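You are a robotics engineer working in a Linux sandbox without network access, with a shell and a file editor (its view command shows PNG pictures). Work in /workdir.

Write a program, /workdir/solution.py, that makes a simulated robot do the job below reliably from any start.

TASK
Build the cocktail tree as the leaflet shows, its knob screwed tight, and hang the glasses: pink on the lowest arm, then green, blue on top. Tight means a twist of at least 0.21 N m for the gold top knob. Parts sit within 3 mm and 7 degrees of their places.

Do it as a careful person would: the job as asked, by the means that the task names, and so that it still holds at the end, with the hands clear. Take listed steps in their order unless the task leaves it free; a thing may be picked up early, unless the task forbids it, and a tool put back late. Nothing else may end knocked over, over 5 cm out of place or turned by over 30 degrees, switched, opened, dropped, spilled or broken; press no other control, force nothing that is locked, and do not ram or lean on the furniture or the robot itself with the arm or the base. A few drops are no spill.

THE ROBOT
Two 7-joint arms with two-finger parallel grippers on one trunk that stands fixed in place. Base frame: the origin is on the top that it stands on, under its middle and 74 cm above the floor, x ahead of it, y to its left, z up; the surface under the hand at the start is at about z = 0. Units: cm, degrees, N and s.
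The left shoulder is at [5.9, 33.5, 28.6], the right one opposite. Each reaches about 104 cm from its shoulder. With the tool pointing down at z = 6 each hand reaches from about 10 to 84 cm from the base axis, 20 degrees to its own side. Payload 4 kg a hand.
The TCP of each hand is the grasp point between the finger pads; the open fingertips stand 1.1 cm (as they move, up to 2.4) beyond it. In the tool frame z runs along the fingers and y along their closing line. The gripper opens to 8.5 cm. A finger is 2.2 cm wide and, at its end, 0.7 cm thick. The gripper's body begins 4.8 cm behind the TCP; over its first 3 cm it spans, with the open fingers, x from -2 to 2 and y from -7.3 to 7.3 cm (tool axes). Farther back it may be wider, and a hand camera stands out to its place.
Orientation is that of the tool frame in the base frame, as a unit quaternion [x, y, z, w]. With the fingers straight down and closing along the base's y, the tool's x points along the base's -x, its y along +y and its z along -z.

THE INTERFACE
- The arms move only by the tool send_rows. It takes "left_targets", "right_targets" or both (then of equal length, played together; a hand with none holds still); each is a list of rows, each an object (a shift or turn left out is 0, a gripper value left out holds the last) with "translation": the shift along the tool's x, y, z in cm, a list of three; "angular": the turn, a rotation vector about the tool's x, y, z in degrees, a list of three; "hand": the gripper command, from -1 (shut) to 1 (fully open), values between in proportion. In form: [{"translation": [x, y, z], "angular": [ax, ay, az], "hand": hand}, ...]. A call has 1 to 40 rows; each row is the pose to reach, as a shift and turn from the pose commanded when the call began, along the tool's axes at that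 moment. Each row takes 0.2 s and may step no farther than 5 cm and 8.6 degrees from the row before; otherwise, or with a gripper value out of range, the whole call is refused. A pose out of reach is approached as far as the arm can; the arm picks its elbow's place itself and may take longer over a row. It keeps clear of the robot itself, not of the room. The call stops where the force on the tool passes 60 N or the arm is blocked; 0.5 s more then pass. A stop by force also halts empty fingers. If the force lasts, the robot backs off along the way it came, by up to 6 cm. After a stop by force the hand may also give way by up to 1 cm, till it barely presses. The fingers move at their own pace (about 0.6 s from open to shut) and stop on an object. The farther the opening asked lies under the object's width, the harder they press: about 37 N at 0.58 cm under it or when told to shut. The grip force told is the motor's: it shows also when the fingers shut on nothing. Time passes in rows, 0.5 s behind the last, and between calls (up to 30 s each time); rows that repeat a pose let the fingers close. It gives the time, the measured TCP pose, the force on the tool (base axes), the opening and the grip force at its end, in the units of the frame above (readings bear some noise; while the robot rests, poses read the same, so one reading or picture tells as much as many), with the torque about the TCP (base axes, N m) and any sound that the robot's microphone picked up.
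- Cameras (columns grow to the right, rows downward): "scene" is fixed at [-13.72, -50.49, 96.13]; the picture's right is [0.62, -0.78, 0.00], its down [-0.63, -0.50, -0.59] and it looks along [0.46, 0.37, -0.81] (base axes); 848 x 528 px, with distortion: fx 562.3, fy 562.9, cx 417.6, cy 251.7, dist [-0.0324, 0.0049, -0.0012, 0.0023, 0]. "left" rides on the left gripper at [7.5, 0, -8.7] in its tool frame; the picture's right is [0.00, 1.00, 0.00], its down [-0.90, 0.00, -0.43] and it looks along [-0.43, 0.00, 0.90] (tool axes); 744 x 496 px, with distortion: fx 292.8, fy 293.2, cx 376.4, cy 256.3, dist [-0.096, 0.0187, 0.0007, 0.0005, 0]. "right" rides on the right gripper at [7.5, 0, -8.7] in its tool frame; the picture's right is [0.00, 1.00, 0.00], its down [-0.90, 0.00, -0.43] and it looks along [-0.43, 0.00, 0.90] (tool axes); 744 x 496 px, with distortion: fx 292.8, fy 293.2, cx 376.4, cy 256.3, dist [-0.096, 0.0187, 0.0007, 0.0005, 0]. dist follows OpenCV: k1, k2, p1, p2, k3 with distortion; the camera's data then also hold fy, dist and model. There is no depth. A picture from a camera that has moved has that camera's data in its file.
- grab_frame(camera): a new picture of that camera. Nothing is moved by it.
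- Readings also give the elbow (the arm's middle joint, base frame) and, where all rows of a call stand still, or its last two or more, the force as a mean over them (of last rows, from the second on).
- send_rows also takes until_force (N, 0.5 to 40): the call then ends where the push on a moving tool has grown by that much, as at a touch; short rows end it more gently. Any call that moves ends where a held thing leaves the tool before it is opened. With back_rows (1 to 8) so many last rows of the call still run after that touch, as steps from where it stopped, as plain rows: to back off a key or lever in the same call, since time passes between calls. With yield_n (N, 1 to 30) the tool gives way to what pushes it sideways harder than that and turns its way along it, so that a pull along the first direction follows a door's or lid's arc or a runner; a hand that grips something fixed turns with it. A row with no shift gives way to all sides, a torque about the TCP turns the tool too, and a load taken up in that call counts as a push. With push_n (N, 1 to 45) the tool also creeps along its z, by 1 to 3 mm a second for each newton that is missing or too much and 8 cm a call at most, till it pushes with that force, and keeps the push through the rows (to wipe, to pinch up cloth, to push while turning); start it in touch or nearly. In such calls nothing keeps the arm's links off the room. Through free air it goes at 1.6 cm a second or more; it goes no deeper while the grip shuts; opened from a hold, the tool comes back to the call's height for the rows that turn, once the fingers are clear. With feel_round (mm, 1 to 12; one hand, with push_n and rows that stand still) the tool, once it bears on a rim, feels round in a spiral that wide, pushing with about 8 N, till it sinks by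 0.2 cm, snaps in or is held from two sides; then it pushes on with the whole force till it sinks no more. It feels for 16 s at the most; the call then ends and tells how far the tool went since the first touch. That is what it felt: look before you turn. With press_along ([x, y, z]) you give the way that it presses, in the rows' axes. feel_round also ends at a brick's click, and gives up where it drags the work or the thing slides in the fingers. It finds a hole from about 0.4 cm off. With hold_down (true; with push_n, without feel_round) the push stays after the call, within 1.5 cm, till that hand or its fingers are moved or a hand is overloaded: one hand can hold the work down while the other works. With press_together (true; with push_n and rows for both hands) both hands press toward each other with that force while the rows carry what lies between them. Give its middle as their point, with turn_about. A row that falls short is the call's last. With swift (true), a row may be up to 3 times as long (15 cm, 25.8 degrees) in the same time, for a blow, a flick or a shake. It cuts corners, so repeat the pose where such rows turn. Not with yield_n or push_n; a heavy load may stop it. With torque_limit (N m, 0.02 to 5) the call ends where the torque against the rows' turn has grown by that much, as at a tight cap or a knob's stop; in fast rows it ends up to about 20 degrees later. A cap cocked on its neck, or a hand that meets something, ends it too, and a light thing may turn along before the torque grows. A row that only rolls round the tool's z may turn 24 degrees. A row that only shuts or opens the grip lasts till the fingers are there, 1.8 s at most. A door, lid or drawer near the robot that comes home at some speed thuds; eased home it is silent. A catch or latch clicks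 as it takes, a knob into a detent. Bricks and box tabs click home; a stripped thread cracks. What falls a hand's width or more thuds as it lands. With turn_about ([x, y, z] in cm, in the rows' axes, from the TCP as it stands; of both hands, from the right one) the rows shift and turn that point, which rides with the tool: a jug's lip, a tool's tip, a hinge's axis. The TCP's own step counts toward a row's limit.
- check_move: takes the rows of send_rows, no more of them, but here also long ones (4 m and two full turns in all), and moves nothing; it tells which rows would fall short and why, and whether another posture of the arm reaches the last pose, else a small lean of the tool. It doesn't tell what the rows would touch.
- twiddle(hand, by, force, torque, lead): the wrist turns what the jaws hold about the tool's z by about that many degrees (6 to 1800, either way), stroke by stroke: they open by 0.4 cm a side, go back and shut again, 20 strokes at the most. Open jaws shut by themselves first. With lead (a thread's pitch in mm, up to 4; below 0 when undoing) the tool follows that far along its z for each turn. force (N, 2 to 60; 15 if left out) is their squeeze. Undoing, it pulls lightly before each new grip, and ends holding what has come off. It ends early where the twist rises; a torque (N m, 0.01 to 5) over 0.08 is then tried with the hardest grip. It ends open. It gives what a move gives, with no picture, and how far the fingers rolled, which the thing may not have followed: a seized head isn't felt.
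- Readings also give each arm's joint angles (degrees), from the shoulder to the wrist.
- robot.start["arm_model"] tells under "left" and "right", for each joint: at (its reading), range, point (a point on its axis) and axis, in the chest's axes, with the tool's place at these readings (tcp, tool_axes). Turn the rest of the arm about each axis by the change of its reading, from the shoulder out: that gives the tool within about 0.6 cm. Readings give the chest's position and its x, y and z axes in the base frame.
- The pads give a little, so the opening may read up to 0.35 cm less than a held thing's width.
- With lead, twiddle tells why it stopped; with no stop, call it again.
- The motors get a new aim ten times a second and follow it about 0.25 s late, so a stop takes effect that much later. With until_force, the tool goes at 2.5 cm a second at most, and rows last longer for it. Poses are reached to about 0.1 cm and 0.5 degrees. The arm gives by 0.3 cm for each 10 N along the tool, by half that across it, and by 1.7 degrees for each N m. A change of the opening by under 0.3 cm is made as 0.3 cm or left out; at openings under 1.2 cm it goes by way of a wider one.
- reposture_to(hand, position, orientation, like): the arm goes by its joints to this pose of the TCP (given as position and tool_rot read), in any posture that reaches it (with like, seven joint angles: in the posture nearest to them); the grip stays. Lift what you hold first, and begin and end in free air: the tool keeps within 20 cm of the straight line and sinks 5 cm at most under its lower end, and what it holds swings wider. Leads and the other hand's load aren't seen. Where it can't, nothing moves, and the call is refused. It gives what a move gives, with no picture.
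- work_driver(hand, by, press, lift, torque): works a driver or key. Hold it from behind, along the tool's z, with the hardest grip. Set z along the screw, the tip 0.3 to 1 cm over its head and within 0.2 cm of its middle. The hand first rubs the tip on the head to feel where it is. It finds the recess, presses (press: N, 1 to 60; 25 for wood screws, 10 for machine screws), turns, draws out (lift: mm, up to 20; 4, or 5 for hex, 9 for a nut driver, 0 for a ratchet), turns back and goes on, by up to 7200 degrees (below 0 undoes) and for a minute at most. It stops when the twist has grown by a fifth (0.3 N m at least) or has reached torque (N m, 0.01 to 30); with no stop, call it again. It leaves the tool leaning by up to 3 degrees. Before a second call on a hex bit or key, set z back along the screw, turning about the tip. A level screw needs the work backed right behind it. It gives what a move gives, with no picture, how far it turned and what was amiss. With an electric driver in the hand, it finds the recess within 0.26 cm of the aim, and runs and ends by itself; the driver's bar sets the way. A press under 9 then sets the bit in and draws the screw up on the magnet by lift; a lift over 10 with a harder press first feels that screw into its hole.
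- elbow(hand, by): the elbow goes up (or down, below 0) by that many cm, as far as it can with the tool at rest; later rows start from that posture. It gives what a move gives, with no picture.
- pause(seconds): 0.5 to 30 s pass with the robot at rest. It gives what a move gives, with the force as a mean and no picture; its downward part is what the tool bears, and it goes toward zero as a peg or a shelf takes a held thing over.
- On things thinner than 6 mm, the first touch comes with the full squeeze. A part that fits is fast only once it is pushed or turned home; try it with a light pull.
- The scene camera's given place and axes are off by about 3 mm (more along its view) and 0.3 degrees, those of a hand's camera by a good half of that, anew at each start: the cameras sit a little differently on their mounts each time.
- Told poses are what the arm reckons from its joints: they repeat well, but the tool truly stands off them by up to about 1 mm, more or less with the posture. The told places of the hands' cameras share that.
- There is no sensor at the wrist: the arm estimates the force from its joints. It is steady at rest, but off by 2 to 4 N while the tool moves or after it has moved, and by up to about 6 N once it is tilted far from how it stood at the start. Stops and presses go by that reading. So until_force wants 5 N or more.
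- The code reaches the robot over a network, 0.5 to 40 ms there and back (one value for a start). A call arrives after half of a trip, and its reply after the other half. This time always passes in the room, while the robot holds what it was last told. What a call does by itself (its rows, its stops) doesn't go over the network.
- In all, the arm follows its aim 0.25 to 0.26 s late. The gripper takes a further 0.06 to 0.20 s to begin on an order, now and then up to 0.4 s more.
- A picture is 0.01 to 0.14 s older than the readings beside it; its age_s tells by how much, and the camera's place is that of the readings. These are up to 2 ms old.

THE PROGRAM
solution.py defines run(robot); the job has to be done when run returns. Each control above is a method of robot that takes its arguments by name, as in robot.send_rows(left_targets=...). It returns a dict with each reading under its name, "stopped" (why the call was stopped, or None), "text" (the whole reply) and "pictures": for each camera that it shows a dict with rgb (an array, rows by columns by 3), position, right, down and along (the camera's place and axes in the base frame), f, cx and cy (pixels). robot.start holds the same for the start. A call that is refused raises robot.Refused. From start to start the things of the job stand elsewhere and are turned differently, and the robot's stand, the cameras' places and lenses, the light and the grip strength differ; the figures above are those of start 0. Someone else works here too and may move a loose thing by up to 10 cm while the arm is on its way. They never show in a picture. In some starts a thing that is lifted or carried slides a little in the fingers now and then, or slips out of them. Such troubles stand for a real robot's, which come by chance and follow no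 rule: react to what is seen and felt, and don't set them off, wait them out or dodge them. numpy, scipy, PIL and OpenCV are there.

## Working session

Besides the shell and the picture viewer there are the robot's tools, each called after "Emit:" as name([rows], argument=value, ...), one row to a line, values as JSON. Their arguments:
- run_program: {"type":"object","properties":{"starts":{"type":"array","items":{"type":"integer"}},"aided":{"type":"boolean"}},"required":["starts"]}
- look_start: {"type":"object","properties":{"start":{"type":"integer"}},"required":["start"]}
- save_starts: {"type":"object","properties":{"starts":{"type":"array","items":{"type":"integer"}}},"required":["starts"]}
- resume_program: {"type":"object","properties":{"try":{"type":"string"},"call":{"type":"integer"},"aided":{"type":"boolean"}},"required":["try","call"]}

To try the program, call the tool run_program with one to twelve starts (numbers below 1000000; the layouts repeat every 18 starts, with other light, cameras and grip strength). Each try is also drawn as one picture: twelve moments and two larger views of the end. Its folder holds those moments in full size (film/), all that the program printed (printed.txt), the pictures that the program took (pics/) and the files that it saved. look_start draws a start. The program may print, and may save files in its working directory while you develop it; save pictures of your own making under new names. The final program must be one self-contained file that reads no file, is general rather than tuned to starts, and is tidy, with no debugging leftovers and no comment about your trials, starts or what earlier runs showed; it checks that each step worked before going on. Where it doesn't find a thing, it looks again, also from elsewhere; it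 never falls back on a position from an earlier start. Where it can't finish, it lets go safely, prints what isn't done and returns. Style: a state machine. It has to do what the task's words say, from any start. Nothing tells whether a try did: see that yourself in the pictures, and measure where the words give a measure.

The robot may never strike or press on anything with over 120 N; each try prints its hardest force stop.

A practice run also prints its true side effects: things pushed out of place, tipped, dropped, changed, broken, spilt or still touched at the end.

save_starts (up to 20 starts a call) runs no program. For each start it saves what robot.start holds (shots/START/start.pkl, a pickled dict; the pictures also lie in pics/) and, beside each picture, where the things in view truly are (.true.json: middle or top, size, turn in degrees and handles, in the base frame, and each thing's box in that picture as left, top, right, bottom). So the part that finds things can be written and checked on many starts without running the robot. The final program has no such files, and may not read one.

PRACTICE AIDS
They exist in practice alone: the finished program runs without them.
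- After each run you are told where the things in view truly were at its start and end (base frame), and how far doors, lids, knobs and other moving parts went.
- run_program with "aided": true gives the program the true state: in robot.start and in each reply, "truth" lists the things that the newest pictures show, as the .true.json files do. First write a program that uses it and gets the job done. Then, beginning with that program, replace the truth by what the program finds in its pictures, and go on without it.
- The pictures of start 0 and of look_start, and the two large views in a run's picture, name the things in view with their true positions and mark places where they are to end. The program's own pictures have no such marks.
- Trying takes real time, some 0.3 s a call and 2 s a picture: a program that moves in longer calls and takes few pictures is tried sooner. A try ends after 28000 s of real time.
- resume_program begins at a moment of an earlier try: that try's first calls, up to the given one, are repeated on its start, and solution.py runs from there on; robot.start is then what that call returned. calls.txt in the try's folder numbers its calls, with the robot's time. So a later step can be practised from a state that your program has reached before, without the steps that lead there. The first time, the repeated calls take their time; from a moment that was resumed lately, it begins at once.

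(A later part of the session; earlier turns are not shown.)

View /workdir/pics/m1.png

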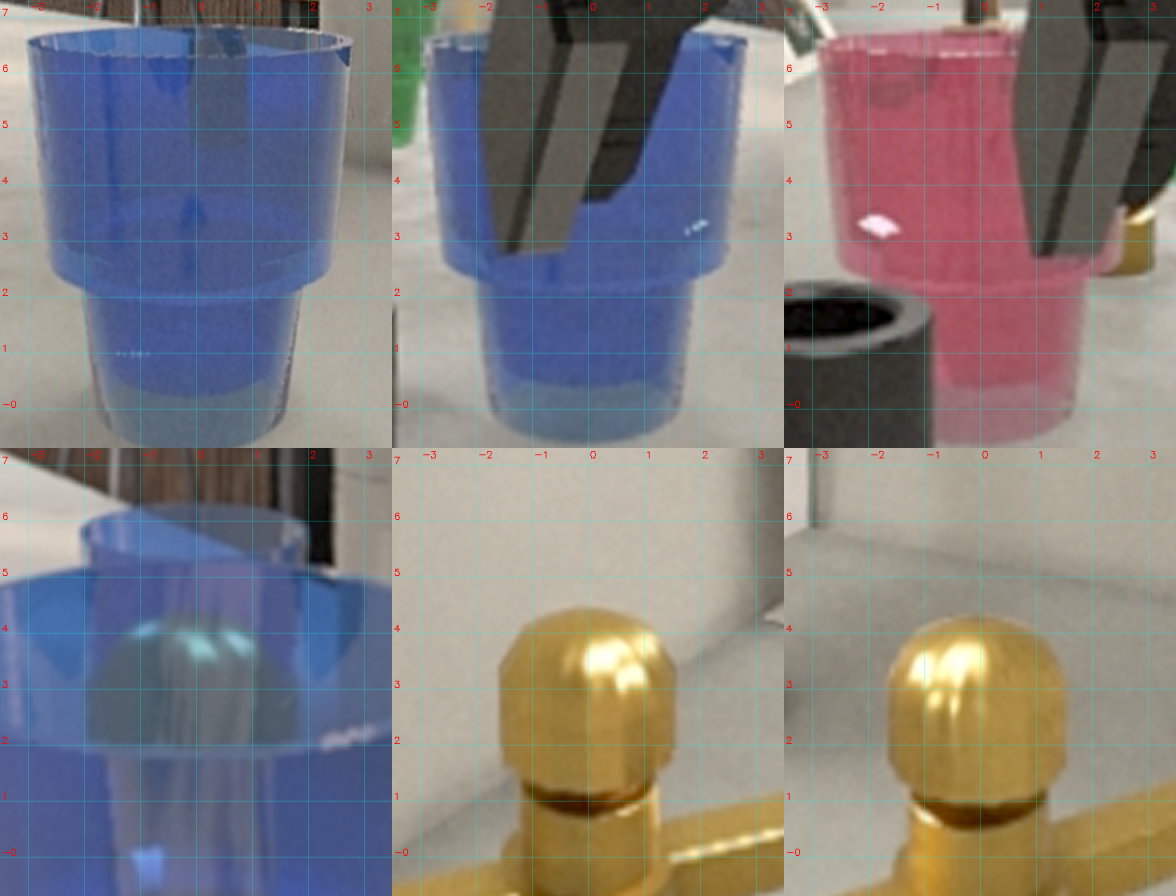

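```bash
cd /workdir && ls -la . src dev && cat src/10_model.py
```

```text
.:
total 76
drwxr-xr-x  8 agent agent  4096 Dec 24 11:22 .
drwxr-xr-x 22 root  root   4096 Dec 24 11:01 ..
drwxr-xr-x  2 agent agent  4096 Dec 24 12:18 dev
drwxr-xr-x  2 agent agent  4096 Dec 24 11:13 pics
drwxr-xr-x 29 agent agent  4096 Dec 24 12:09 runs
drwxr-xr-x 20 agent agent  4096 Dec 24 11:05 shots
-rw-r--r--  1 agent agent 44428 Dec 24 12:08 solution.py
drwxr-xr-x  2 agent agent  4096 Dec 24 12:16 src
drwxr-xr-x  3 agent agent  4096 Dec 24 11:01 start0

dev:
total 84
drwxr-xr-x 2 agent agent 4096 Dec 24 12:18 .
drwxr-xr-x 8 agent agent 4096 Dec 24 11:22 ..
-rw-r--r-- 1 agent agent 3775 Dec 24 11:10 base0.py
-rw-r--r-- 1 agent agent  878 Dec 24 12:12 data.py
-rw-r--r-- 1 agent agent  566 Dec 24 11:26 dbg1.py
-rw-r--r-- 1 agent agent 5188 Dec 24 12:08 exp1.py
-rw-r--r-- 1 agent agent  927 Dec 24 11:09 k0.py
-rw-r--r-- 1 agent agent 1489 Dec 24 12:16 lib.py
-rw-r--r-- 1 agent agent  613 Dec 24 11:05 mont.py
-rw-r--r-- 1 agent agent 2331 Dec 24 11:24 plantest.py
-rw-r--r-- 1 agent agent 1593 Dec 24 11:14 rect.py
-rw-r--r-- 1 agent agent  352 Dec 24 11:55 run2.py
-rw-r--r-- 1 agent agent 2308 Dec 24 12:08 run3.py
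-rw-r--r-- 1 agent agent  354 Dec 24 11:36 show.py
-rw-r--r-- 1 agent agent 1746 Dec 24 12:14 t1.py
-rw-r--r-- 1 agent agent  883 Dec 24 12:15 t2.py
-rw-r--r-- 1 agent agent 1207 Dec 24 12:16 t3.py
-rw-r--r-- 1 agent agent 1714 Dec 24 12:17 t4.py
-rw-r--r-- 1 agent agent 1325 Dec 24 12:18 t5.py
-rw-r--r-- 1 agent agent  627 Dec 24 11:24 truth.py

src:
total 76
drwxr-xr-x 2 agent agent  4096 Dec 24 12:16 .
drwxr-xr-x 8 agent agent  4096 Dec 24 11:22 ..
-rw-r--r-- 1 agent agent 11978 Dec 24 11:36 10_model.py
-rw-r--r-- 1 agent agent  6366 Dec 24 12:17 15_looks.py
-rw-r--r-- 1 agent agent 12296 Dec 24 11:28 20_plan.py
-rw-r--r-- 1 agent agent  3867 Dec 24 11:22 30_motion.py
-rw-r--r-- 1 agent agent  8791 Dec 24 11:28 35_bench.py
-rw-r--r-- 1 agent agent  8751 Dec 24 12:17 40_view.py
-rw-r--r-- 1 agent agent  1715 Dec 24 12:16 45_eyes.py
"""Builds the cocktail tree: spacer, arm, spacer, arm, spacer, arm, knob, then the glasses.

Lengths are in cm and angles in degrees. A pose is a 4 x 4 matrix in the base frame. A part's own
frame has its origin in the middle of its underside, z up, and x along a tree arm.
"""
from dataclasses import dataclass, field

import cv2
import numpy as np
from scipy import ndimage
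from scipy.spatial.transform import Rotation

# ---------------------------------------------------------------- the kit

BASE_RADIUS, BASE_TOP = 7.5, 2.4
POST_RADIUS, POST_SHOULDER, STUD_FOOT, STUD_TOP, STUD_RADIUS = 0.808, 18.8, 19.5, 20.7, 0.4
SPACER_RADIUS, SPACER_HEIGHT = 1.25, 4.5
ARM_HEIGHT, BAR_HALF_WIDTH, HUB_RADIUS = 1.2, 0.6, 1.57
RING_DISTANCE, RING_RADIUS, RING_BORE = 8.5, 2.65, 2.2
KNOB_RADIUS, KNOB_HEIGHT = 1.6, 4.3
GLASS_RADIUS, GLASS_HEIGHT, GLASS_SHOULDER = 2.9, 6.6, 2.2
LEVEL_HEIGHT, LEVEL_TURN = SPACER_HEIGHT + ARM_HEIGHT, 60.0
LEAFLET_WIDTH, LEAFLET_DEPTH, LEAFLET_HEIGHT = 42.0, 19.3, 26.5
COLOURS = ("pink", "green", "blue")
KIT = {"spacer": 3, "arm": 3, "knob": 1, "pink": 2, "green": 2, "blue": 2}
HANDS = ("left", "right")
FULL_OPENING = 8.52
UP = np.array([0.0, 0.0, 1.0])


@dataclass(frozen=True)
class Shape:
    """How a kind of part is held, and the room that it takes."""
    radius: float
    height: float
    width: float        # between the pads
    opening: float      # of the fingers, before and after the hold
    grip_point: tuple   # in the part's frame
    pad_depth: float    # from the fingertips back to the grip point
    tilts: tuple        # of the tool about its closing line; below 0 the camera is the low side
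    balls: tuple        # (x, y, z, radius) that cover the part


GLASS = Shape(GLASS_RADIUS, GLASS_HEIGHT, 5.75, 8.0, (0, 0, 6.1), 1.4, (-30, -15, -45, 0, 20),
              ((0, 0, 1.5, 2.1), (0, 0, 3.8, 2.7))
              + tuple((1.8 * np.cos(a), 1.8 * np.sin(a), 5.7, 1.3) for a in np.arange(8) * np.pi / 4))
SHAPES = {
    "spacer": Shape(SPACER_RADIUS, SPACER_HEIGHT, 2.5, 4.6, (0, 0, 2.8), 1.2, (-45, -55, -25, 0),
                    ((0, 0, 1.0, 1.45), (0, 0, 2.25, 1.3), (0, 0, 3.5, 1.45))),
    "arm": Shape(RING_DISTANCE + RING_RADIUS, ARM_HEIGHT, 1.2, 3.4, (4.0, 0, 0.75), 0.3, (-20, -32, -8, 10),
                 tuple((x, 0, 0.6, 0.9) for x in np.arange(-6, 6.1, 1.5))
                 + tuple((end * RING_DISTANCE + 2 * np.cos(a), 2 * np.sin(a), 0.6, 0.8)
                         for end in (-1, 1) for a in np.arange(8) * np.pi / 4)),
    "knob": Shape(KNOB_RADIUS, KNOB_HEIGHT, 3.2, 5.4, (0, 0, 2.7), 1.2, (0, -20, -35, 20),
                  ((0, 0, 1.1, 1.5), (0, 0, 2.7, 1.8))),
    "pink": GLASS, "green": GLASS, "blue": GLASS,
}


# ---------------------------------------------------------------- poses

def unit(v):
    v = np.asarray(v, float)
    return v / np.maximum(np.linalg.norm(v, axis=-1, keepdims=True), 1e-9)


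def make_pose(position=(0, 0, 0), turn=(0, 0, 0)):
    """A pose from a position and a rotation vector or matrix."""
    pose = np.eye(4)
    turn = np.asarray(turn, float)
    pose[:3, :3] = turn if turn.ndim == 2 else Rotation.from_rotvec(turn, degrees=True).as_matrix()
    pose[:3, 3] = position
    return pose


def upright(position, yaw=0.0):
    return make_pose(position, (0, 0, yaw))


def shifted(pose, by):
    pose = np.array(pose)
    pose[..., :3, 3] += by
    return pose


def carry(pose, points):
    """Points given in a pose's frame, in the frame outside it; poses may be stacked."""
    return np.asarray(points, float) @ np.swapaxes(pose[..., :3, :3], -1, -2) + pose[..., None, :3, 3]


def turn_of(pose):
    return Rotation.from_matrix(pose[..., :3, :3]).as_rotvec(degrees=True)


def yaw_of(pose):
    return np.degrees(np.arctan2(pose[1, 0], pose[0, 0]))


def lean_of(pose):
    return np.degrees(np.arccos(np.clip(pose[2, 2], -1, 1)))


def heading(yaw):
    return np.array([np.cos(np.radians(yaw)), np.sin(np.radians(yaw)), 0.0])


def wrap(angle, period=360.0):
    return (angle + period / 2) % period - period / 2


def tool_pose(position, camera_side, tilt):
    """The tool pointing down, its camera toward the yaw camera_side, then tilted."""
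    down = upright(position, camera_side) @ make_pose(turn=(180, 0, 0))
    return down @ make_pose(turn=(0, tilt, 0))


# ---------------------------------------------------------------- the robot's build

def fingertip(opening):
    """How far the fingertips stand beyond the TCP: they swing forward as they shut."""
    return min(2.4, np.sqrt(5.715 ** 2 - (opening / 2 - 0.5) ** 2) - 3.2)


def hand_balls(opening):
    """Balls (x, y, z, radius) in the tool frame that cover the gripper, its camera and the wrist."""
    tip, half = fingertip(opening), opening / 2
    knuckle = np.array([half + 2.1, tip - 5.0])
    crank = np.array([6.2, -6.6 - 0.2 * opening])
    quarter = [(0.65, half + 0.4, tip - 0.45, 0.45)]
    quarter += [(0.4, half + 0.75, tip - back, 0.75) for back in (1.4, 2.5, 3.6)]
    quarter += [(0.8, *(knuckle + share * (crank - knuckle)), 1.1) for share in (0, 0.5, 1)]
    quarter += [(0.8, half + 0.6, tip - 4.8, 1.0), (0.8, half / 2 + 1.2, tip / 2 - 6.2, 1.1)]
    balls = [(sx * x, sy * y, z, r) for x, y, z, r in quarter for sx in (-1, 1) for sy in (-1, 1)]
    balls += [(0, y, -6.7, 2.0) for y in (-1.2, 1.2)] + [(0, y, -8.6, 2.1) for y in (-2.4, 2.4)]
    balls += [(0, 0, z, 4.0) for z in (-11.7, -14.5, -17.5, -21)]
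    balls += [(-4.2, y, z, 1.5) for y in (-0.8, 0.8) for z in (-8.9, -11)]
    balls += [(8.1, 0, -9.7, 2.1), (5.3, 0, -11, 1.2)] + [(5.6, y, -15, 2.5) for y in (-2.8, 0, 2.8)]
    return np.array(balls)


def place_balls(pose, balls):
    balls = np.asarray(balls, float)
    centres = carry(pose, balls[:, :3])
    return np.concatenate([centres, np.broadcast_to(balls[:, 3:], centres.shape[:-1] + (1,))], -1)


def joint_turns(axis, angles):
    """Stacked rotation matrices about one axis."""
    return Rotation.from_rotvec(np.outer(angles, axis), degrees=True).as_matrix()


class Kinematics:
    """One arm's joints, from the model that the robot tells."""
    # (from, to, share of the way, radius) between shoulder 0, elbow 1, wrist 2 and TCP 3
    LINK_BALLS = np.array([(0, 1, 0.3, 6.5), (0, 1, 0.47, 6.3), (0, 1, 0.65, 6.0), (0, 1, 0.82, 6.5),
                           (0, 1, 1.0, 7.0), (1, 2, 0.22, 6.3), (1, 2, 0.44, 5.4), (1, 2, 0.64, 5.0),
                           (1, 2, 0.82, 5.4), (1, 2, 1.0, 6.0), (2, 3, 0.18, 5.0)])

    def __init__(self, start, hand):
        model = start["arm_model"][hand]
        back = make_pose(start["chest position"], np.array(start["chest axes"]).T)
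        self.axes, self.points = [], []
        for axis, point, angle in zip(unit(model["axis"]), np.array(model["point"]), model["at"]):
            self.axes.append(back[:3, :3] @ axis)
            self.points.append(carry(back, [point])[0])
            back = back @ make_pose(point, -angle * axis) @ make_pose(-point)
        self.tool = back @ make_pose(model["tcp"], Rotation.from_matrix(np.array(model["tool_axes"]).T).as_matrix())
        self.low, self.high = np.array(model["range"]).T
        self.signs = np.sign([axis[1 if joint % 2 else 2] for joint, axis in enumerate(self.axes)])
        self.shoulder = np.array([*self.points[0][:2], self.points[1][2]])
        self.lengths = np.diff([self.points[1][2], self.points[3][2], self.points[5][2], self.tool[2, 3]])

    def forward(self, joints):
        """Tool poses, joint points and joint axes for stacked joint angles."""
        joints = np.atleast_2d(joints)
        frame = np.tile(np.eye(4), (len(joints), 1, 1))
        points, axes = [], []
        for axis, point, angles in zip(self.axes, self.points, joints.T):
            points.append(frame[:, :3, :3] @ point + frame[:, :3, 3])
            axes.append(frame[:, :3, :3] @ axis)
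            step = np.tile(np.eye(4), (len(joints), 1, 1))
            step[:, :3, :3] = joint_turns(axis, angles)
            step[:, :3, 3] = point - step[:, :3, :3] @ point
            frame = frame @ step
        return frame @ self.tool, np.stack(points, 1), np.stack(axes, 1)

    def link_balls(self, joints):
        """Balls that cover the upper arm and the forearm, and the tool poses."""
        tools, points, _ = self.forward(joints)
        corners = np.concatenate([points[:, [1, 3, 5]], tools[:, None, :3, 3]], 1)
        first, second = (corners[:, self.LINK_BALLS[:, k].astype(int)] for k in (0, 1))
        centres = first + self.LINK_BALLS[:, 2:3] * (second - first)
        radii = np.broadcast_to(self.LINK_BALLS[:, 3:], centres.shape[:-1] + (1,))
        return np.concatenate([centres, radii], -1), tools

    def follow(self, joints, poses, rounds=3):
        """The joint angles that reach the poses by the least change, and whether they do."""
        joints = np.array(joints, float)
        for left in range(rounds, -1, -1):
            tools, points, axes = self.forward(joints)
            miss = np.hstack([(poses[:, :3, 3] - tools[:, :3, 3]) / 30,
                              np.radians(turn_of(poses[:, :3, :3] @ np.swapaxes(tools[:, :3, :3], 1, 2)))])
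            if not left:
                return joints, np.linalg.norm(miss, axis=1) < 0.004
            rates = np.concatenate([np.cross(axes, tools[:, None, :3, 3] - points) / 30, axes], 2)
            square = np.swapaxes(rates, 1, 2) @ rates + 1e-4 * np.eye(6)
            joints += np.degrees(rates @ np.linalg.solve(square, miss[..., None]))[..., 0]

    def room(self, joints):
        """Degrees left to the nearest end of a joint's range."""
        return np.minimum(joints - self.low, self.high - joints).min(-1)

    def postures(self, poses, swivels=(0, -22, 22, -48, 48)):
        """Joint angles for tool poses: (index of the pose, elbow swivel from straight up, angles)."""
        upper, fore, hand = self.lengths
        index = np.repeat(np.arange(len(poses)), len(swivels))
        swivel = np.tile(np.array(swivels, float), len(poses))
        span = poses[index, :3, 3] - hand * poses[index, :3, 2] - self.shoulder
        length = np.linalg.norm(span, axis=1)
        near = (length < upper + fore - 1.0) & (length > 24.5)
        if not near.any():
            return index[near], swivel[near], np.zeros((0, 7))
        index, swivel, span, length = index[near], swivel[near], span[near], length[near, None]
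        along = span / length
        rise = unit(UP - along * along[:, 2:])
        foot = (upper ** 2 - fore ** 2 + length ** 2) / (2 * length)
        angle = np.radians(swivel)[:, None]
        elbow = foot * along + np.sqrt(upper ** 2 - foot ** 2) * (np.cos(angle) * rise + np.sin(angle) * np.cross(rise, along))

        def aim(frame, direction, side):
            x, y, z = np.einsum("nji,nj->in", frame, unit(direction))
            swing, bend = np.degrees([np.arctan2(side * y, side * x), side * np.arccos(np.clip(z, -1, 1))])
            return [swing, bend], frame @ joint_turns(UP, swing) @ joint_turns((0, 1, 0), bend)

        found = []
        for shoulder_side in (1, -1):
            first, frame = aim(np.tile(np.eye(3), (len(index), 1, 1)), elbow, shoulder_side)
            second, frame = aim(frame, span - elbow, 1)
            for wrist_side in (1, -1):
                third, last = aim(frame, poses[index, :3, 2], wrist_side)
                roll = np.swapaxes(last, 1, 2) @ poses[index, :3, :3] @ self.tool[:3, :3].T
                found.append(np.stack(first + second + third + [np.degrees(np.arctan2(roll[:, 1, 0], roll[:, 0, 0]))], 1))
        joints = np.vstack(found) * self.signs
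        index, swivel = np.tile(index, 4), np.tile(swivel, 4)
        keep = (self.room(joints) > 0) & (np.abs(joints[:, 2]) < 110) & (np.abs(joints[:, 4]) < 125)
        if not keep.any():
            return index[keep], swivel[keep], joints[keep]
        joints, reached = self.follow(joints[keep], poses[index[keep]])
        return index[keep][reached], swivel[keep][reached], joints[reached]
```

```bash
cd /workdir && cat src/15_looks.py src/20_plan.py
```

```text
# ---------------------------------------------------------------- how things look

def polygon(sides):
    """A regular outline of radius 1 with a side facing x."""
    angles = (np.arange(sides) + 0.5) * 2 * np.pi / sides
    return np.stack([np.cos(angles), np.sin(angles)], 1)


def solid(*profile):
    """Closes a profile of (radius, height) over the axis."""
    return [(0, profile[0][1]), *profile, (0, profile[-1][1])]


def tube(bore, radius, height):
    return [(bore, 0), (radius, 0), (radius, height), (bore, height)]


def sweep(colour, outline, profile, pose=np.eye(4)):
    """A closed surface as a grid of corners: an outline, scaled along a profile of (scale, height)."""
    ends = np.array(profile + profile[:1], float)
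    levels = np.vstack([np.linspace(first, second, int(np.linalg.norm(second - first) / 2.6) + 1, endpoint=False)
                        for first, second in zip(ends, ends[1:])])
    flat = levels[:, None, :1] * outline
    return colour, carry(pose, np.concatenate([flat, np.broadcast_to(levels[:, None, 1:], flat[..., :1].shape)], -1))


def glass_surfaces(colour):
    return [sweep(colour, polygon(32), solid((1.65, 0), (1.9, GLASS_SHOULDER), (2.45, GLASS_SHOULDER),
                                             (GLASS_RADIUS, GLASS_HEIGHT)))]


def pad_surfaces(opening):
    """The two finger pads, in the tool frame."""
    bend = np.radians(np.linspace(0, 90, 5))
    corner = np.stack([0.5 + 0.6 * np.cos(bend), 0.6 * np.sin(bend) - 0.6], 1)
    outline = np.vstack([(1.1, -3.7), (1.1, -2.1), corner, corner[::-1] * (-1, 1), (-1.1, -2.1), (-1.1, -3.7)])
    return [sweep("black", outline + (0, 1.8), solid((1, 0), (1, 0.7)), make_pose((0, y, fingertip(opening) - 1.8), (90, 0, 0)))
            for y in (opening / 2 + 0.7, -opening / 2)]


BAR_OUTLINE = polygon(4) * np.sqrt(2) * (ARM_HEIGHT / 2, BAR_HALF_WIDTH)
SURFACES = {
    "base": [sweep("black", polygon(64), solid((BASE_RADIUS, 0), (BASE_RADIUS, BASE_TOP - 0.08), (BASE_RADIUS - 0.08, BASE_TOP))),
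             sweep("gold", polygon(6), solid((POST_RADIUS, BASE_TOP), (POST_RADIUS, POST_SHOULDER), (0.55, STUD_FOOT))),
             sweep("steel", polygon(16), solid((STUD_RADIUS, STUD_FOOT), (STUD_RADIUS, STUD_TOP)))],
    "spacer": [sweep("black", polygon(32), tube(0.87, SPACER_RADIUS, SPACER_HEIGHT))],
    "arm": [sweep("gold", polygon(24), solid((HUB_RADIUS, 0), (HUB_RADIUS, ARM_HEIGHT)))]
    + [sweep("gold", polygon(32), tube(RING_BORE, RING_RADIUS, ARM_HEIGHT), upright((end * RING_DISTANCE, 0, 0)))
       for end in (-1, 1)]
    + [sweep("gold", BAR_OUTLINE, solid((1, 1.3), (1, 6.1)), make_pose((0, 0, ARM_HEIGHT / 2), (0, 90 * end, 0)))
       for end in (-1, 1)],
    "knob": [sweep("gold", polygon(32), solid((1.2, 0), (1.2, 1.2), (KNOB_RADIUS, 1.5), (KNOB_RADIUS, 3.3), (1.3, 3.85),
                                              (0.7, 4.2), (0.1, KNOB_HEIGHT)))],
    **{colour: glass_surfaces(colour) for colour in COLOURS},
}
TINTS = ("black", "gold", *COLOURS)
BLACK, NO_TINT = 0, -1
OUTLINE_STEP = 1.5      # pixels


class Mesh:
    """The quads of some surfaces, and the edges between them."""

    def __init__(self, surfaces):
        quads, tints, edges, sides = [], [], [], []
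        for colour, grid in surfaces:
            around = np.roll(grid, -1, 1)
            number = len(tints) + np.arange(grid[..., 0].size).reshape(grid.shape[:2])
            quads.append(np.stack([grid, around, np.roll(around, -1, 0), np.roll(grid, -1, 0)], 2).reshape(-1, 4, 3))
            edges += [quads[-1][:, [0, 1]], quads[-1][:, [3, 0]]]
            sides += [np.stack([number, np.roll(number, 1, axis)], -1).reshape(-1, 2) for axis in (0, 1)]
            tints += [TINTS.index(colour) if colour in TINTS else NO_TINT] * number.size
        self.quads, self.tints, self.edges, self.sides = np.vstack(quads), np.array(tints), np.vstack(edges), np.vstack(sides)
        self.middles = self.quads.mean(1)
        self.pivot = (self.middles.min(0) + self.middles.max(0)) / 2
        self.normals = np.cross(self.quads[:, 2] - self.quads[:, 0], self.quads[:, 3] - self.quads[:, 1])

    def paint(self, view, pose):
        """A picture of the number of the nearest quad, -1 where there is none; and which quads face the camera."""
        rays = self.middles - carry(np.linalg.inv(pose), [view.origin])
        facing = (rays * self.normals).sum(1) < 0
        order = np.flatnonzero(facing)
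        order = order[np.argsort(-np.linalg.norm(rays[order], axis=1))]
        pixels = view.project(carry(pose, self.quads[order]))
        sane = (np.abs(pixels) < 2000).all((1, 2))
        numbers = np.full(view.rgb.shape[:2], -1, np.int32)
        for number, corners in zip(order[sane].tolist(), np.round(pixels[sane] * 16).astype(np.int32)):
            cv2.fillConvexPoly(numbers, corners, number, shift=4)
        return numbers, facing

    def outline(self, view, pose):
        """Points (own frame) along the visible outline, with their outward normals in the picture and their tints."""
        numbers, facing = self.paint(view, pose)
        front = facing[self.sides]
        rim = front[:, 0] != front[:, 1]
        edges = np.where(front[rim, :1, None], self.edges[rim], self.edges[rim, ::-1])
        ends = view.project(carry(pose, edges))
        run = ends[:, 1] - ends[:, 0]
        lengths = np.where(view.shows(ends).any(1), np.minimum(np.linalg.norm(run, axis=1), 200), 0)
        reached = np.concatenate([[0], np.cumsum(lengths)])
        marks = np.arange(0.5, reached[-1], OUTLINE_STEP)
        which = np.searchsorted(reached, marks) - 1
        share = ((marks - reached[which]) / lengths[which])[:, None]
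        points = edges[which, 0] + share * (edges[which, 1] - edges[which, 0])
        normals, tints = unit(run[which] @ [[0, 1], [-1, 0]]), self.tints[self.sides[rim][which, 0]]

        beside = view.project(carry(pose, points)) + 1.7 * normals
        behind = numbers[view.index(beside)]
        eye = carry(np.linalg.inv(pose), [view.origin])
        farther = np.linalg.norm(self.middles[behind] - eye, axis=1) > np.linalg.norm(points - eye, axis=1) + 1
        seen = view.shows(beside) & (tints != NO_TINT) & ((behind < 0) | (farther & (self.tints[behind] != tints)))
        return points[seen], normals[seen], tints[seen]


MESHES = {kind: Mesh(surfaces) for kind, surfaces in SURFACES.items()}


# ---------------------------------------------------------------- what is in the way

@dataclass(eq=False)
class Thing:
    """A part of the kit, or the tree's base."""
    kind: str
    pose: np.ndarray

    def solids(self, margin):
        """Upright rounded slabs that cover it: (x0, y0, x1, y1, radius, bottom, top, margin)."""
        def slab(first, second, radius, bottom, top):
            (x0, y0, z0), (x1, y1, z1) = carry(self.pose, [first, second])
            return x0, y0, x1, y1, radius, min(z0, z1) + bottom, max(z0, z1) + top, margin

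        def disc(x, radius, bottom, top):
            return slab((x, 0, 0), (x, 0, 0), radius, bottom, top)

        if self.kind == "base":
            return [disc(0, BASE_RADIUS, 0, BASE_TOP), disc(0, POST_RADIUS, 0, STUD_TOP)]
        shape = SHAPES[self.kind]
        if self.kind == "arm":
            return [slab((-6, 0, 0), (6, 0, 0), BAR_HALF_WIDTH, 0, ARM_HEIGHT), disc(0, HUB_RADIUS, 0, ARM_HEIGHT),
                    disc(-RING_DISTANCE, RING_RADIUS, 0, ARM_HEIGHT), disc(RING_DISTANCE, RING_RADIUS, 0, ARM_HEIGHT)]
        if lean_of(self.pose) > 30:
            return [slab((0, 0, 0.5), (0, 0, shape.height - 0.5), shape.radius, -shape.radius, shape.radius)]
        return [disc(0, shape.radius, 0, shape.height)]


@dataclass
class Room:
    """The walls behind and to the left of the table, and the leaflets' poses (middle of the front edge)."""
    back: float
    side: float
    leaflets: list = field(default_factory=list)

    def leaflet_faces(self):
        """For each leaflet the planes (outward normal, offset) of the wedge that it fills."""
        slope = unit([-LEAFLET_HEIGHT, 0, LEAFLET_DEPTH - 1.5])
        faces = np.array([(*slope, 0), (0, 1, 0, LEAFLET_WIDTH / 2), (0, -1, 0, LEAFLET_WIDTH / 2),
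                          (0, 0, 1, LEAFLET_HEIGHT), (1, 0, 0, LEAFLET_DEPTH), (-1, 0, 0, 0)])
        normals = [faces[:, :3] @ pose[:3, :3].T for pose in self.leaflets]
        return [(n, faces[:, 3] + n @ pose[:3, 3]) for n, pose in zip(normals, self.leaflets)]


MAST_SOLIDS = [(-0.3, 0, -0.3, 0, 5.4, 0, 5.8, 0.8), (-10, 0, 5.2, 0, 3.3, 8.0, 11.5, 0.8), (0, 0, 0, 0, 3.6, 0, 9, 0.8)]
MAST_BALLS = ([(-0.5 - 0.254 * (z - 10), 0, z, 3.0) for z in range(12, 90, 4)]
              + [(-12, y, 83, 7.5) for y in (-4, 4)])


class Obstacles:
    """All that a moving arm must keep clear of. Slack is the distance less the margin due to a thing."""
    TABLE_MARGIN, WALL_MARGIN, ROBOT_MARGIN, FAR = 0.1, 1.2, 1.5, 7.0

    def __init__(self, room, supports, solids, balls):
        """The table and the supports are what a load may rest on."""
        self.room = room
        self.solids = np.array(supports + solids, np.float32)
        self.balls = np.array(balls, np.float32)
        self.faces = room.leaflet_faces()
        self.bearing = [0] + [3 + len(self.faces) + k for k in range(len(supports))]

    def slack(self, balls):
        """For stacked sets of balls, the slack to each obstacle; FAR where it is plainly ample."""
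        balls = balls.astype(np.float32)
        centres, radii = np.ascontiguousarray(balls[..., :3]), balls[..., 3]
        x, y, z = (np.ascontiguousarray(balls[..., k]) for k in range(3))
        low, high = centres.min((0, 1)) - radii.max() - self.FAR, centres.max((0, 1)) + radii.max() + self.FAR
        columns = [z - self.TABLE_MARGIN, self.room.back - x - self.WALL_MARGIN, self.room.side - y - self.WALL_MARGIN]
        for normals, offsets in self.faces:
            planes = [x * nx + y * ny + z * nz - offset for (nx, ny, nz), offset in zip(normals.tolist(), offsets.tolist())]
            columns.append(np.maximum.reduce(planes) - self.WALL_MARGIN)
        for x0, y0, x1, y1, radius, bottom, top, margin in self.solids:
            if (top < low[2] or min(x0, x1) - radius > high[0] or max(x0, x1) + radius < low[0]
                    or min(y0, y1) - radius > high[1] or max(y0, y1) + radius < low[1]):
                columns.append(None)
                continue
            dx, dy = x - x0, y - y0
            if x0 != x1 or y0 != y1:
                share = np.clip((dx * (x1 - x0) + dy * (y1 - y0)) / ((x1 - x0) ** 2 + (y1 - y0) ** 2), 0, 1)
                dx, dy = dx - share * (x1 - x0), dy - share * (y1 - y0)
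            beside, above = np.sqrt(dx * dx + dy * dy) - radius, np.maximum(bottom - z, z - top)
            outside = np.sqrt(np.maximum(beside, 0) ** 2 + np.maximum(above, 0) ** 2)
            columns.append(outside + np.minimum(np.maximum(beside, above), 0) - margin)
        reach = self.balls[:, 3:]
        near = self.balls[((self.balls[:, :3] + reach > low) & (self.balls[:, :3] - reach < high)).all(1)]
        columns.append(ball_gaps(centres, near) - self.ROBOT_MARGIN if len(near) else None)
        return np.stack([np.full(len(balls), self.FAR) if column is None else (column - radii).min(-1)
                         for column in columns], -1)


def ball_gaps(points, balls):
    """The distance from each point to the nearest ball's surface; both may be stacked."""
    centres = balls[..., :3]
    squares = ((points ** 2).sum(-1)[..., None] - 2 * points @ np.swapaxes(centres, -1, -2)
               + (centres ** 2).sum(-1)[..., None, :])
    return (np.sqrt(np.maximum(squares, 0)) - balls[..., None, :, 3]).min(-1)


def crowding(slack):
    """A cost that grows as things get near, and is infinite where a margin is broken."""
    return np.where(slack.min(-1) > 0, np.exp(-np.clip(slack, 0, 30) / 1.2).sum(-1), np.inf)


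# ---------------------------------------------------------------- planning

@dataclass
class Approach:
    """A way to a tool pose: by the joints to its first waypoint, then in straight lines."""
    hand: str
    index: int          # of the goal among those offered
    waypoints: list     # tool poses; the last is the goal
    joints: np.ndarray  # at the first waypoint
    cost: float


class Planner:
    """Plans the moves of one arm among obstacles, with an optional load (balls in the tool frame)."""
    TRANSIT_SLACK, LINK_ALLOWANCE, JOINT_ROOM = 2.2, 1.2, 6.0

    def __init__(self, hand, kinematics, obstacles, openings, load=None):
        self.hand, self.kinematics, self.obstacles, self.load = hand, kinematics, obstacles, load
        self.balls = np.unique(np.vstack([hand_balls(opening) for opening in openings]), axis=0)

    def hand_slack(self, tools, may_rest=False):
        slack = self.obstacles.slack(place_balls(tools, self.balls))
        if self.load is None:
            return slack
        load_slack = self.obstacles.slack(place_balls(tools, self.load))
        if may_rest:
            load_slack[:, self.obstacles.bearing] = np.inf
        return np.minimum(slack, load_slack)

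    def link_slack(self, joints):
        """The slack of the links to the obstacles, and of the hand to its own upper arm."""
        links, tools = self.kinematics.link_balls(joints)
        coarse = self.balls[self.balls[:, 3] > 0.7]
        hand = place_balls(tools, coarse if self.load is None else np.vstack([coarse, self.load]))
        own = (ball_gaps(hand[..., :3], links[:, :5]) - hand[..., 3]).min(-1, keepdims=True)
        return np.hstack([self.obstacles.slack(links[:, 2:]) - self.LINK_ALLOWANCE, own - 1.0]), tools

    def slack(self, joints):
        links, tools = self.link_slack(joints)
        return np.minimum(links.min(1), self.hand_slack(tools).min(1))

    def approaches(self, goals, offsets, costs, now):
        """The feasible approaches to the goals, best first.

        offsets[i] lists the waypoints of goal i as shifts from it, beginning nearest to the goal.
        """
        goals, offsets = np.array(goals), np.array(offsets, float)
        corners = np.concatenate([np.zeros((len(goals), 1, 3)), offsets], 1)
        steps = [corners[:, 0]]
        for first, second in zip(np.swapaxes(corners, 0, 1), np.swapaxes(corners, 0, 1)[1:]):
            count = int(np.ceil(np.linalg.norm(second - first, axis=1).max() / 1.6))
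            steps += [first + (second - first) * k / count for k in range(1, count + 1)]
        steps = np.stack(steps, 1)

        alive, least = np.arange(len(goals)), None
        for step in range(steps.shape[1]):
            slack = self.hand_slack(shifted(goals[alive], steps[alive, step]), may_rest=True)
            least = slack if least is None else np.minimum(least, slack)
            free = least.min(1) > 0
            alive, least, slack = alive[free], least[free], slack[free]
            if not len(alive):
                return []
        hand_cost = np.asarray(costs, float)[alive] + crowding(least) + 1.5 * np.clip(3 - slack.min(1), 0, 3)

        which, swivel, joints = self.kinematics.postures(goals[alive])
        index, cost = alive[which], hand_cost[which] + np.abs(swivel) / 45
        worst = np.zeros(len(index))
        for step in sorted({*range(0, steps.shape[1], 3), steps.shape[1] - 1}):
            if not len(index):
                return []
            joints, reached = self.kinematics.follow(joints, shifted(goals[index], steps[index, step]))
            room = np.minimum(self.kinematics.room(joints), joints[:, 3] - 16)
            strain = crowding(self.link_slack(joints)[0]) + np.clip(20 - room, 0, 20) / 10
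            worst = np.maximum(worst, np.where(reached & (room > self.JOINT_ROOM), strain, np.inf))
            index, cost, joints, worst = (a[np.isfinite(worst)] for a in (index, cost, joints, worst))
        cost = cost + worst + np.abs(joints - now).max(1, initial=0) / 150
        return [Approach(self.hand, index[k], [shifted(goals[index[k]], s) for s in corners[index[k], ::-1]],
                         joints[k], cost[k]) for k in np.argsort(cost)[:40]]

    def transit(self, start, goal, random):
        """Joint waypoints from start to goal through free air, or None."""
        ends = np.array([start, goal])
        spare = np.minimum(self.slack(ends) - 0.15, self.TRANSIT_SLACK)

        def free(first, second):
            joints = np.linspace(first, second, int(np.abs(second - first).max() / 2.5) + 2)
            away = np.abs(joints[:, None] - ends).max(2)
            needed = np.minimum((spare + away / 15).min(1), self.TRANSIT_SLACK)
            return all((self.slack(joints[k::4]) >= needed[k::4]).all() for k in range(min(4, len(joints))))

        path = [ends[0], ends[1]] if free(*ends) else self._search(ends, free, random)
        if path is None:
            return None
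        short = [path[0]]
        while len(path) > 1:
            far = next((k for k in range(len(path) - 1, 1, -1) if free(path[0], path[k])), 1)
            path = path[far:]
            short += self._split(short[-1], path[0])
        return short[1:]

    def _search(self, ends, free, random):
        """Grows a tree of free moves from each end until the two meet."""
        trees = [[[ends[0]]], [[ends[1]]]]
        for attempt in range(260):
            sample = ends[0] + random.uniform(0, 1, 7) * (ends[1] - ends[0])
            sample += (0.4 + attempt / 130) * random.normal((0, -12, 0, -15, 0, 0, 0), (18, 14, 15, 18, 18, 20, 20))
            sample = np.clip(sample, self.kinematics.low + 8, self.kinematics.high - 8)
            joined = []
            for tree in trees:
                nearest = min(tree, key=lambda path: np.abs(path[-1] - sample) @ (3, 3, 2, 2, 1, 1, 0.4))
                for share in (1, 0.35):
                    point = nearest[-1] + share * (sample - nearest[-1])
                    if free(nearest[-1], point):
                        tree.append(nearest + [point])
                        joined += [tree[-1]] if share == 1 else []
                        break
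            if len(joined) == 2:
                return joined[0] + joined[1][-2::-1]
        return None

    def _split(self, first, second):
        """Cuts a joint move into pieces over which the tool neither strays nor sinks much."""
        track = self.kinematics.forward(np.linspace(first, second, 15))[0][:, :3, 3]
        stray = np.linalg.norm(track - np.linspace(track[0], track[-1], 15), axis=1).max()
        if stray < 14 and track[:, 2].min() > track[[0, -1], 2].min() - 3:
            return [second]
        middle = (first + second) / 2
        return self._split(first, middle) + self._split(middle, second)
```

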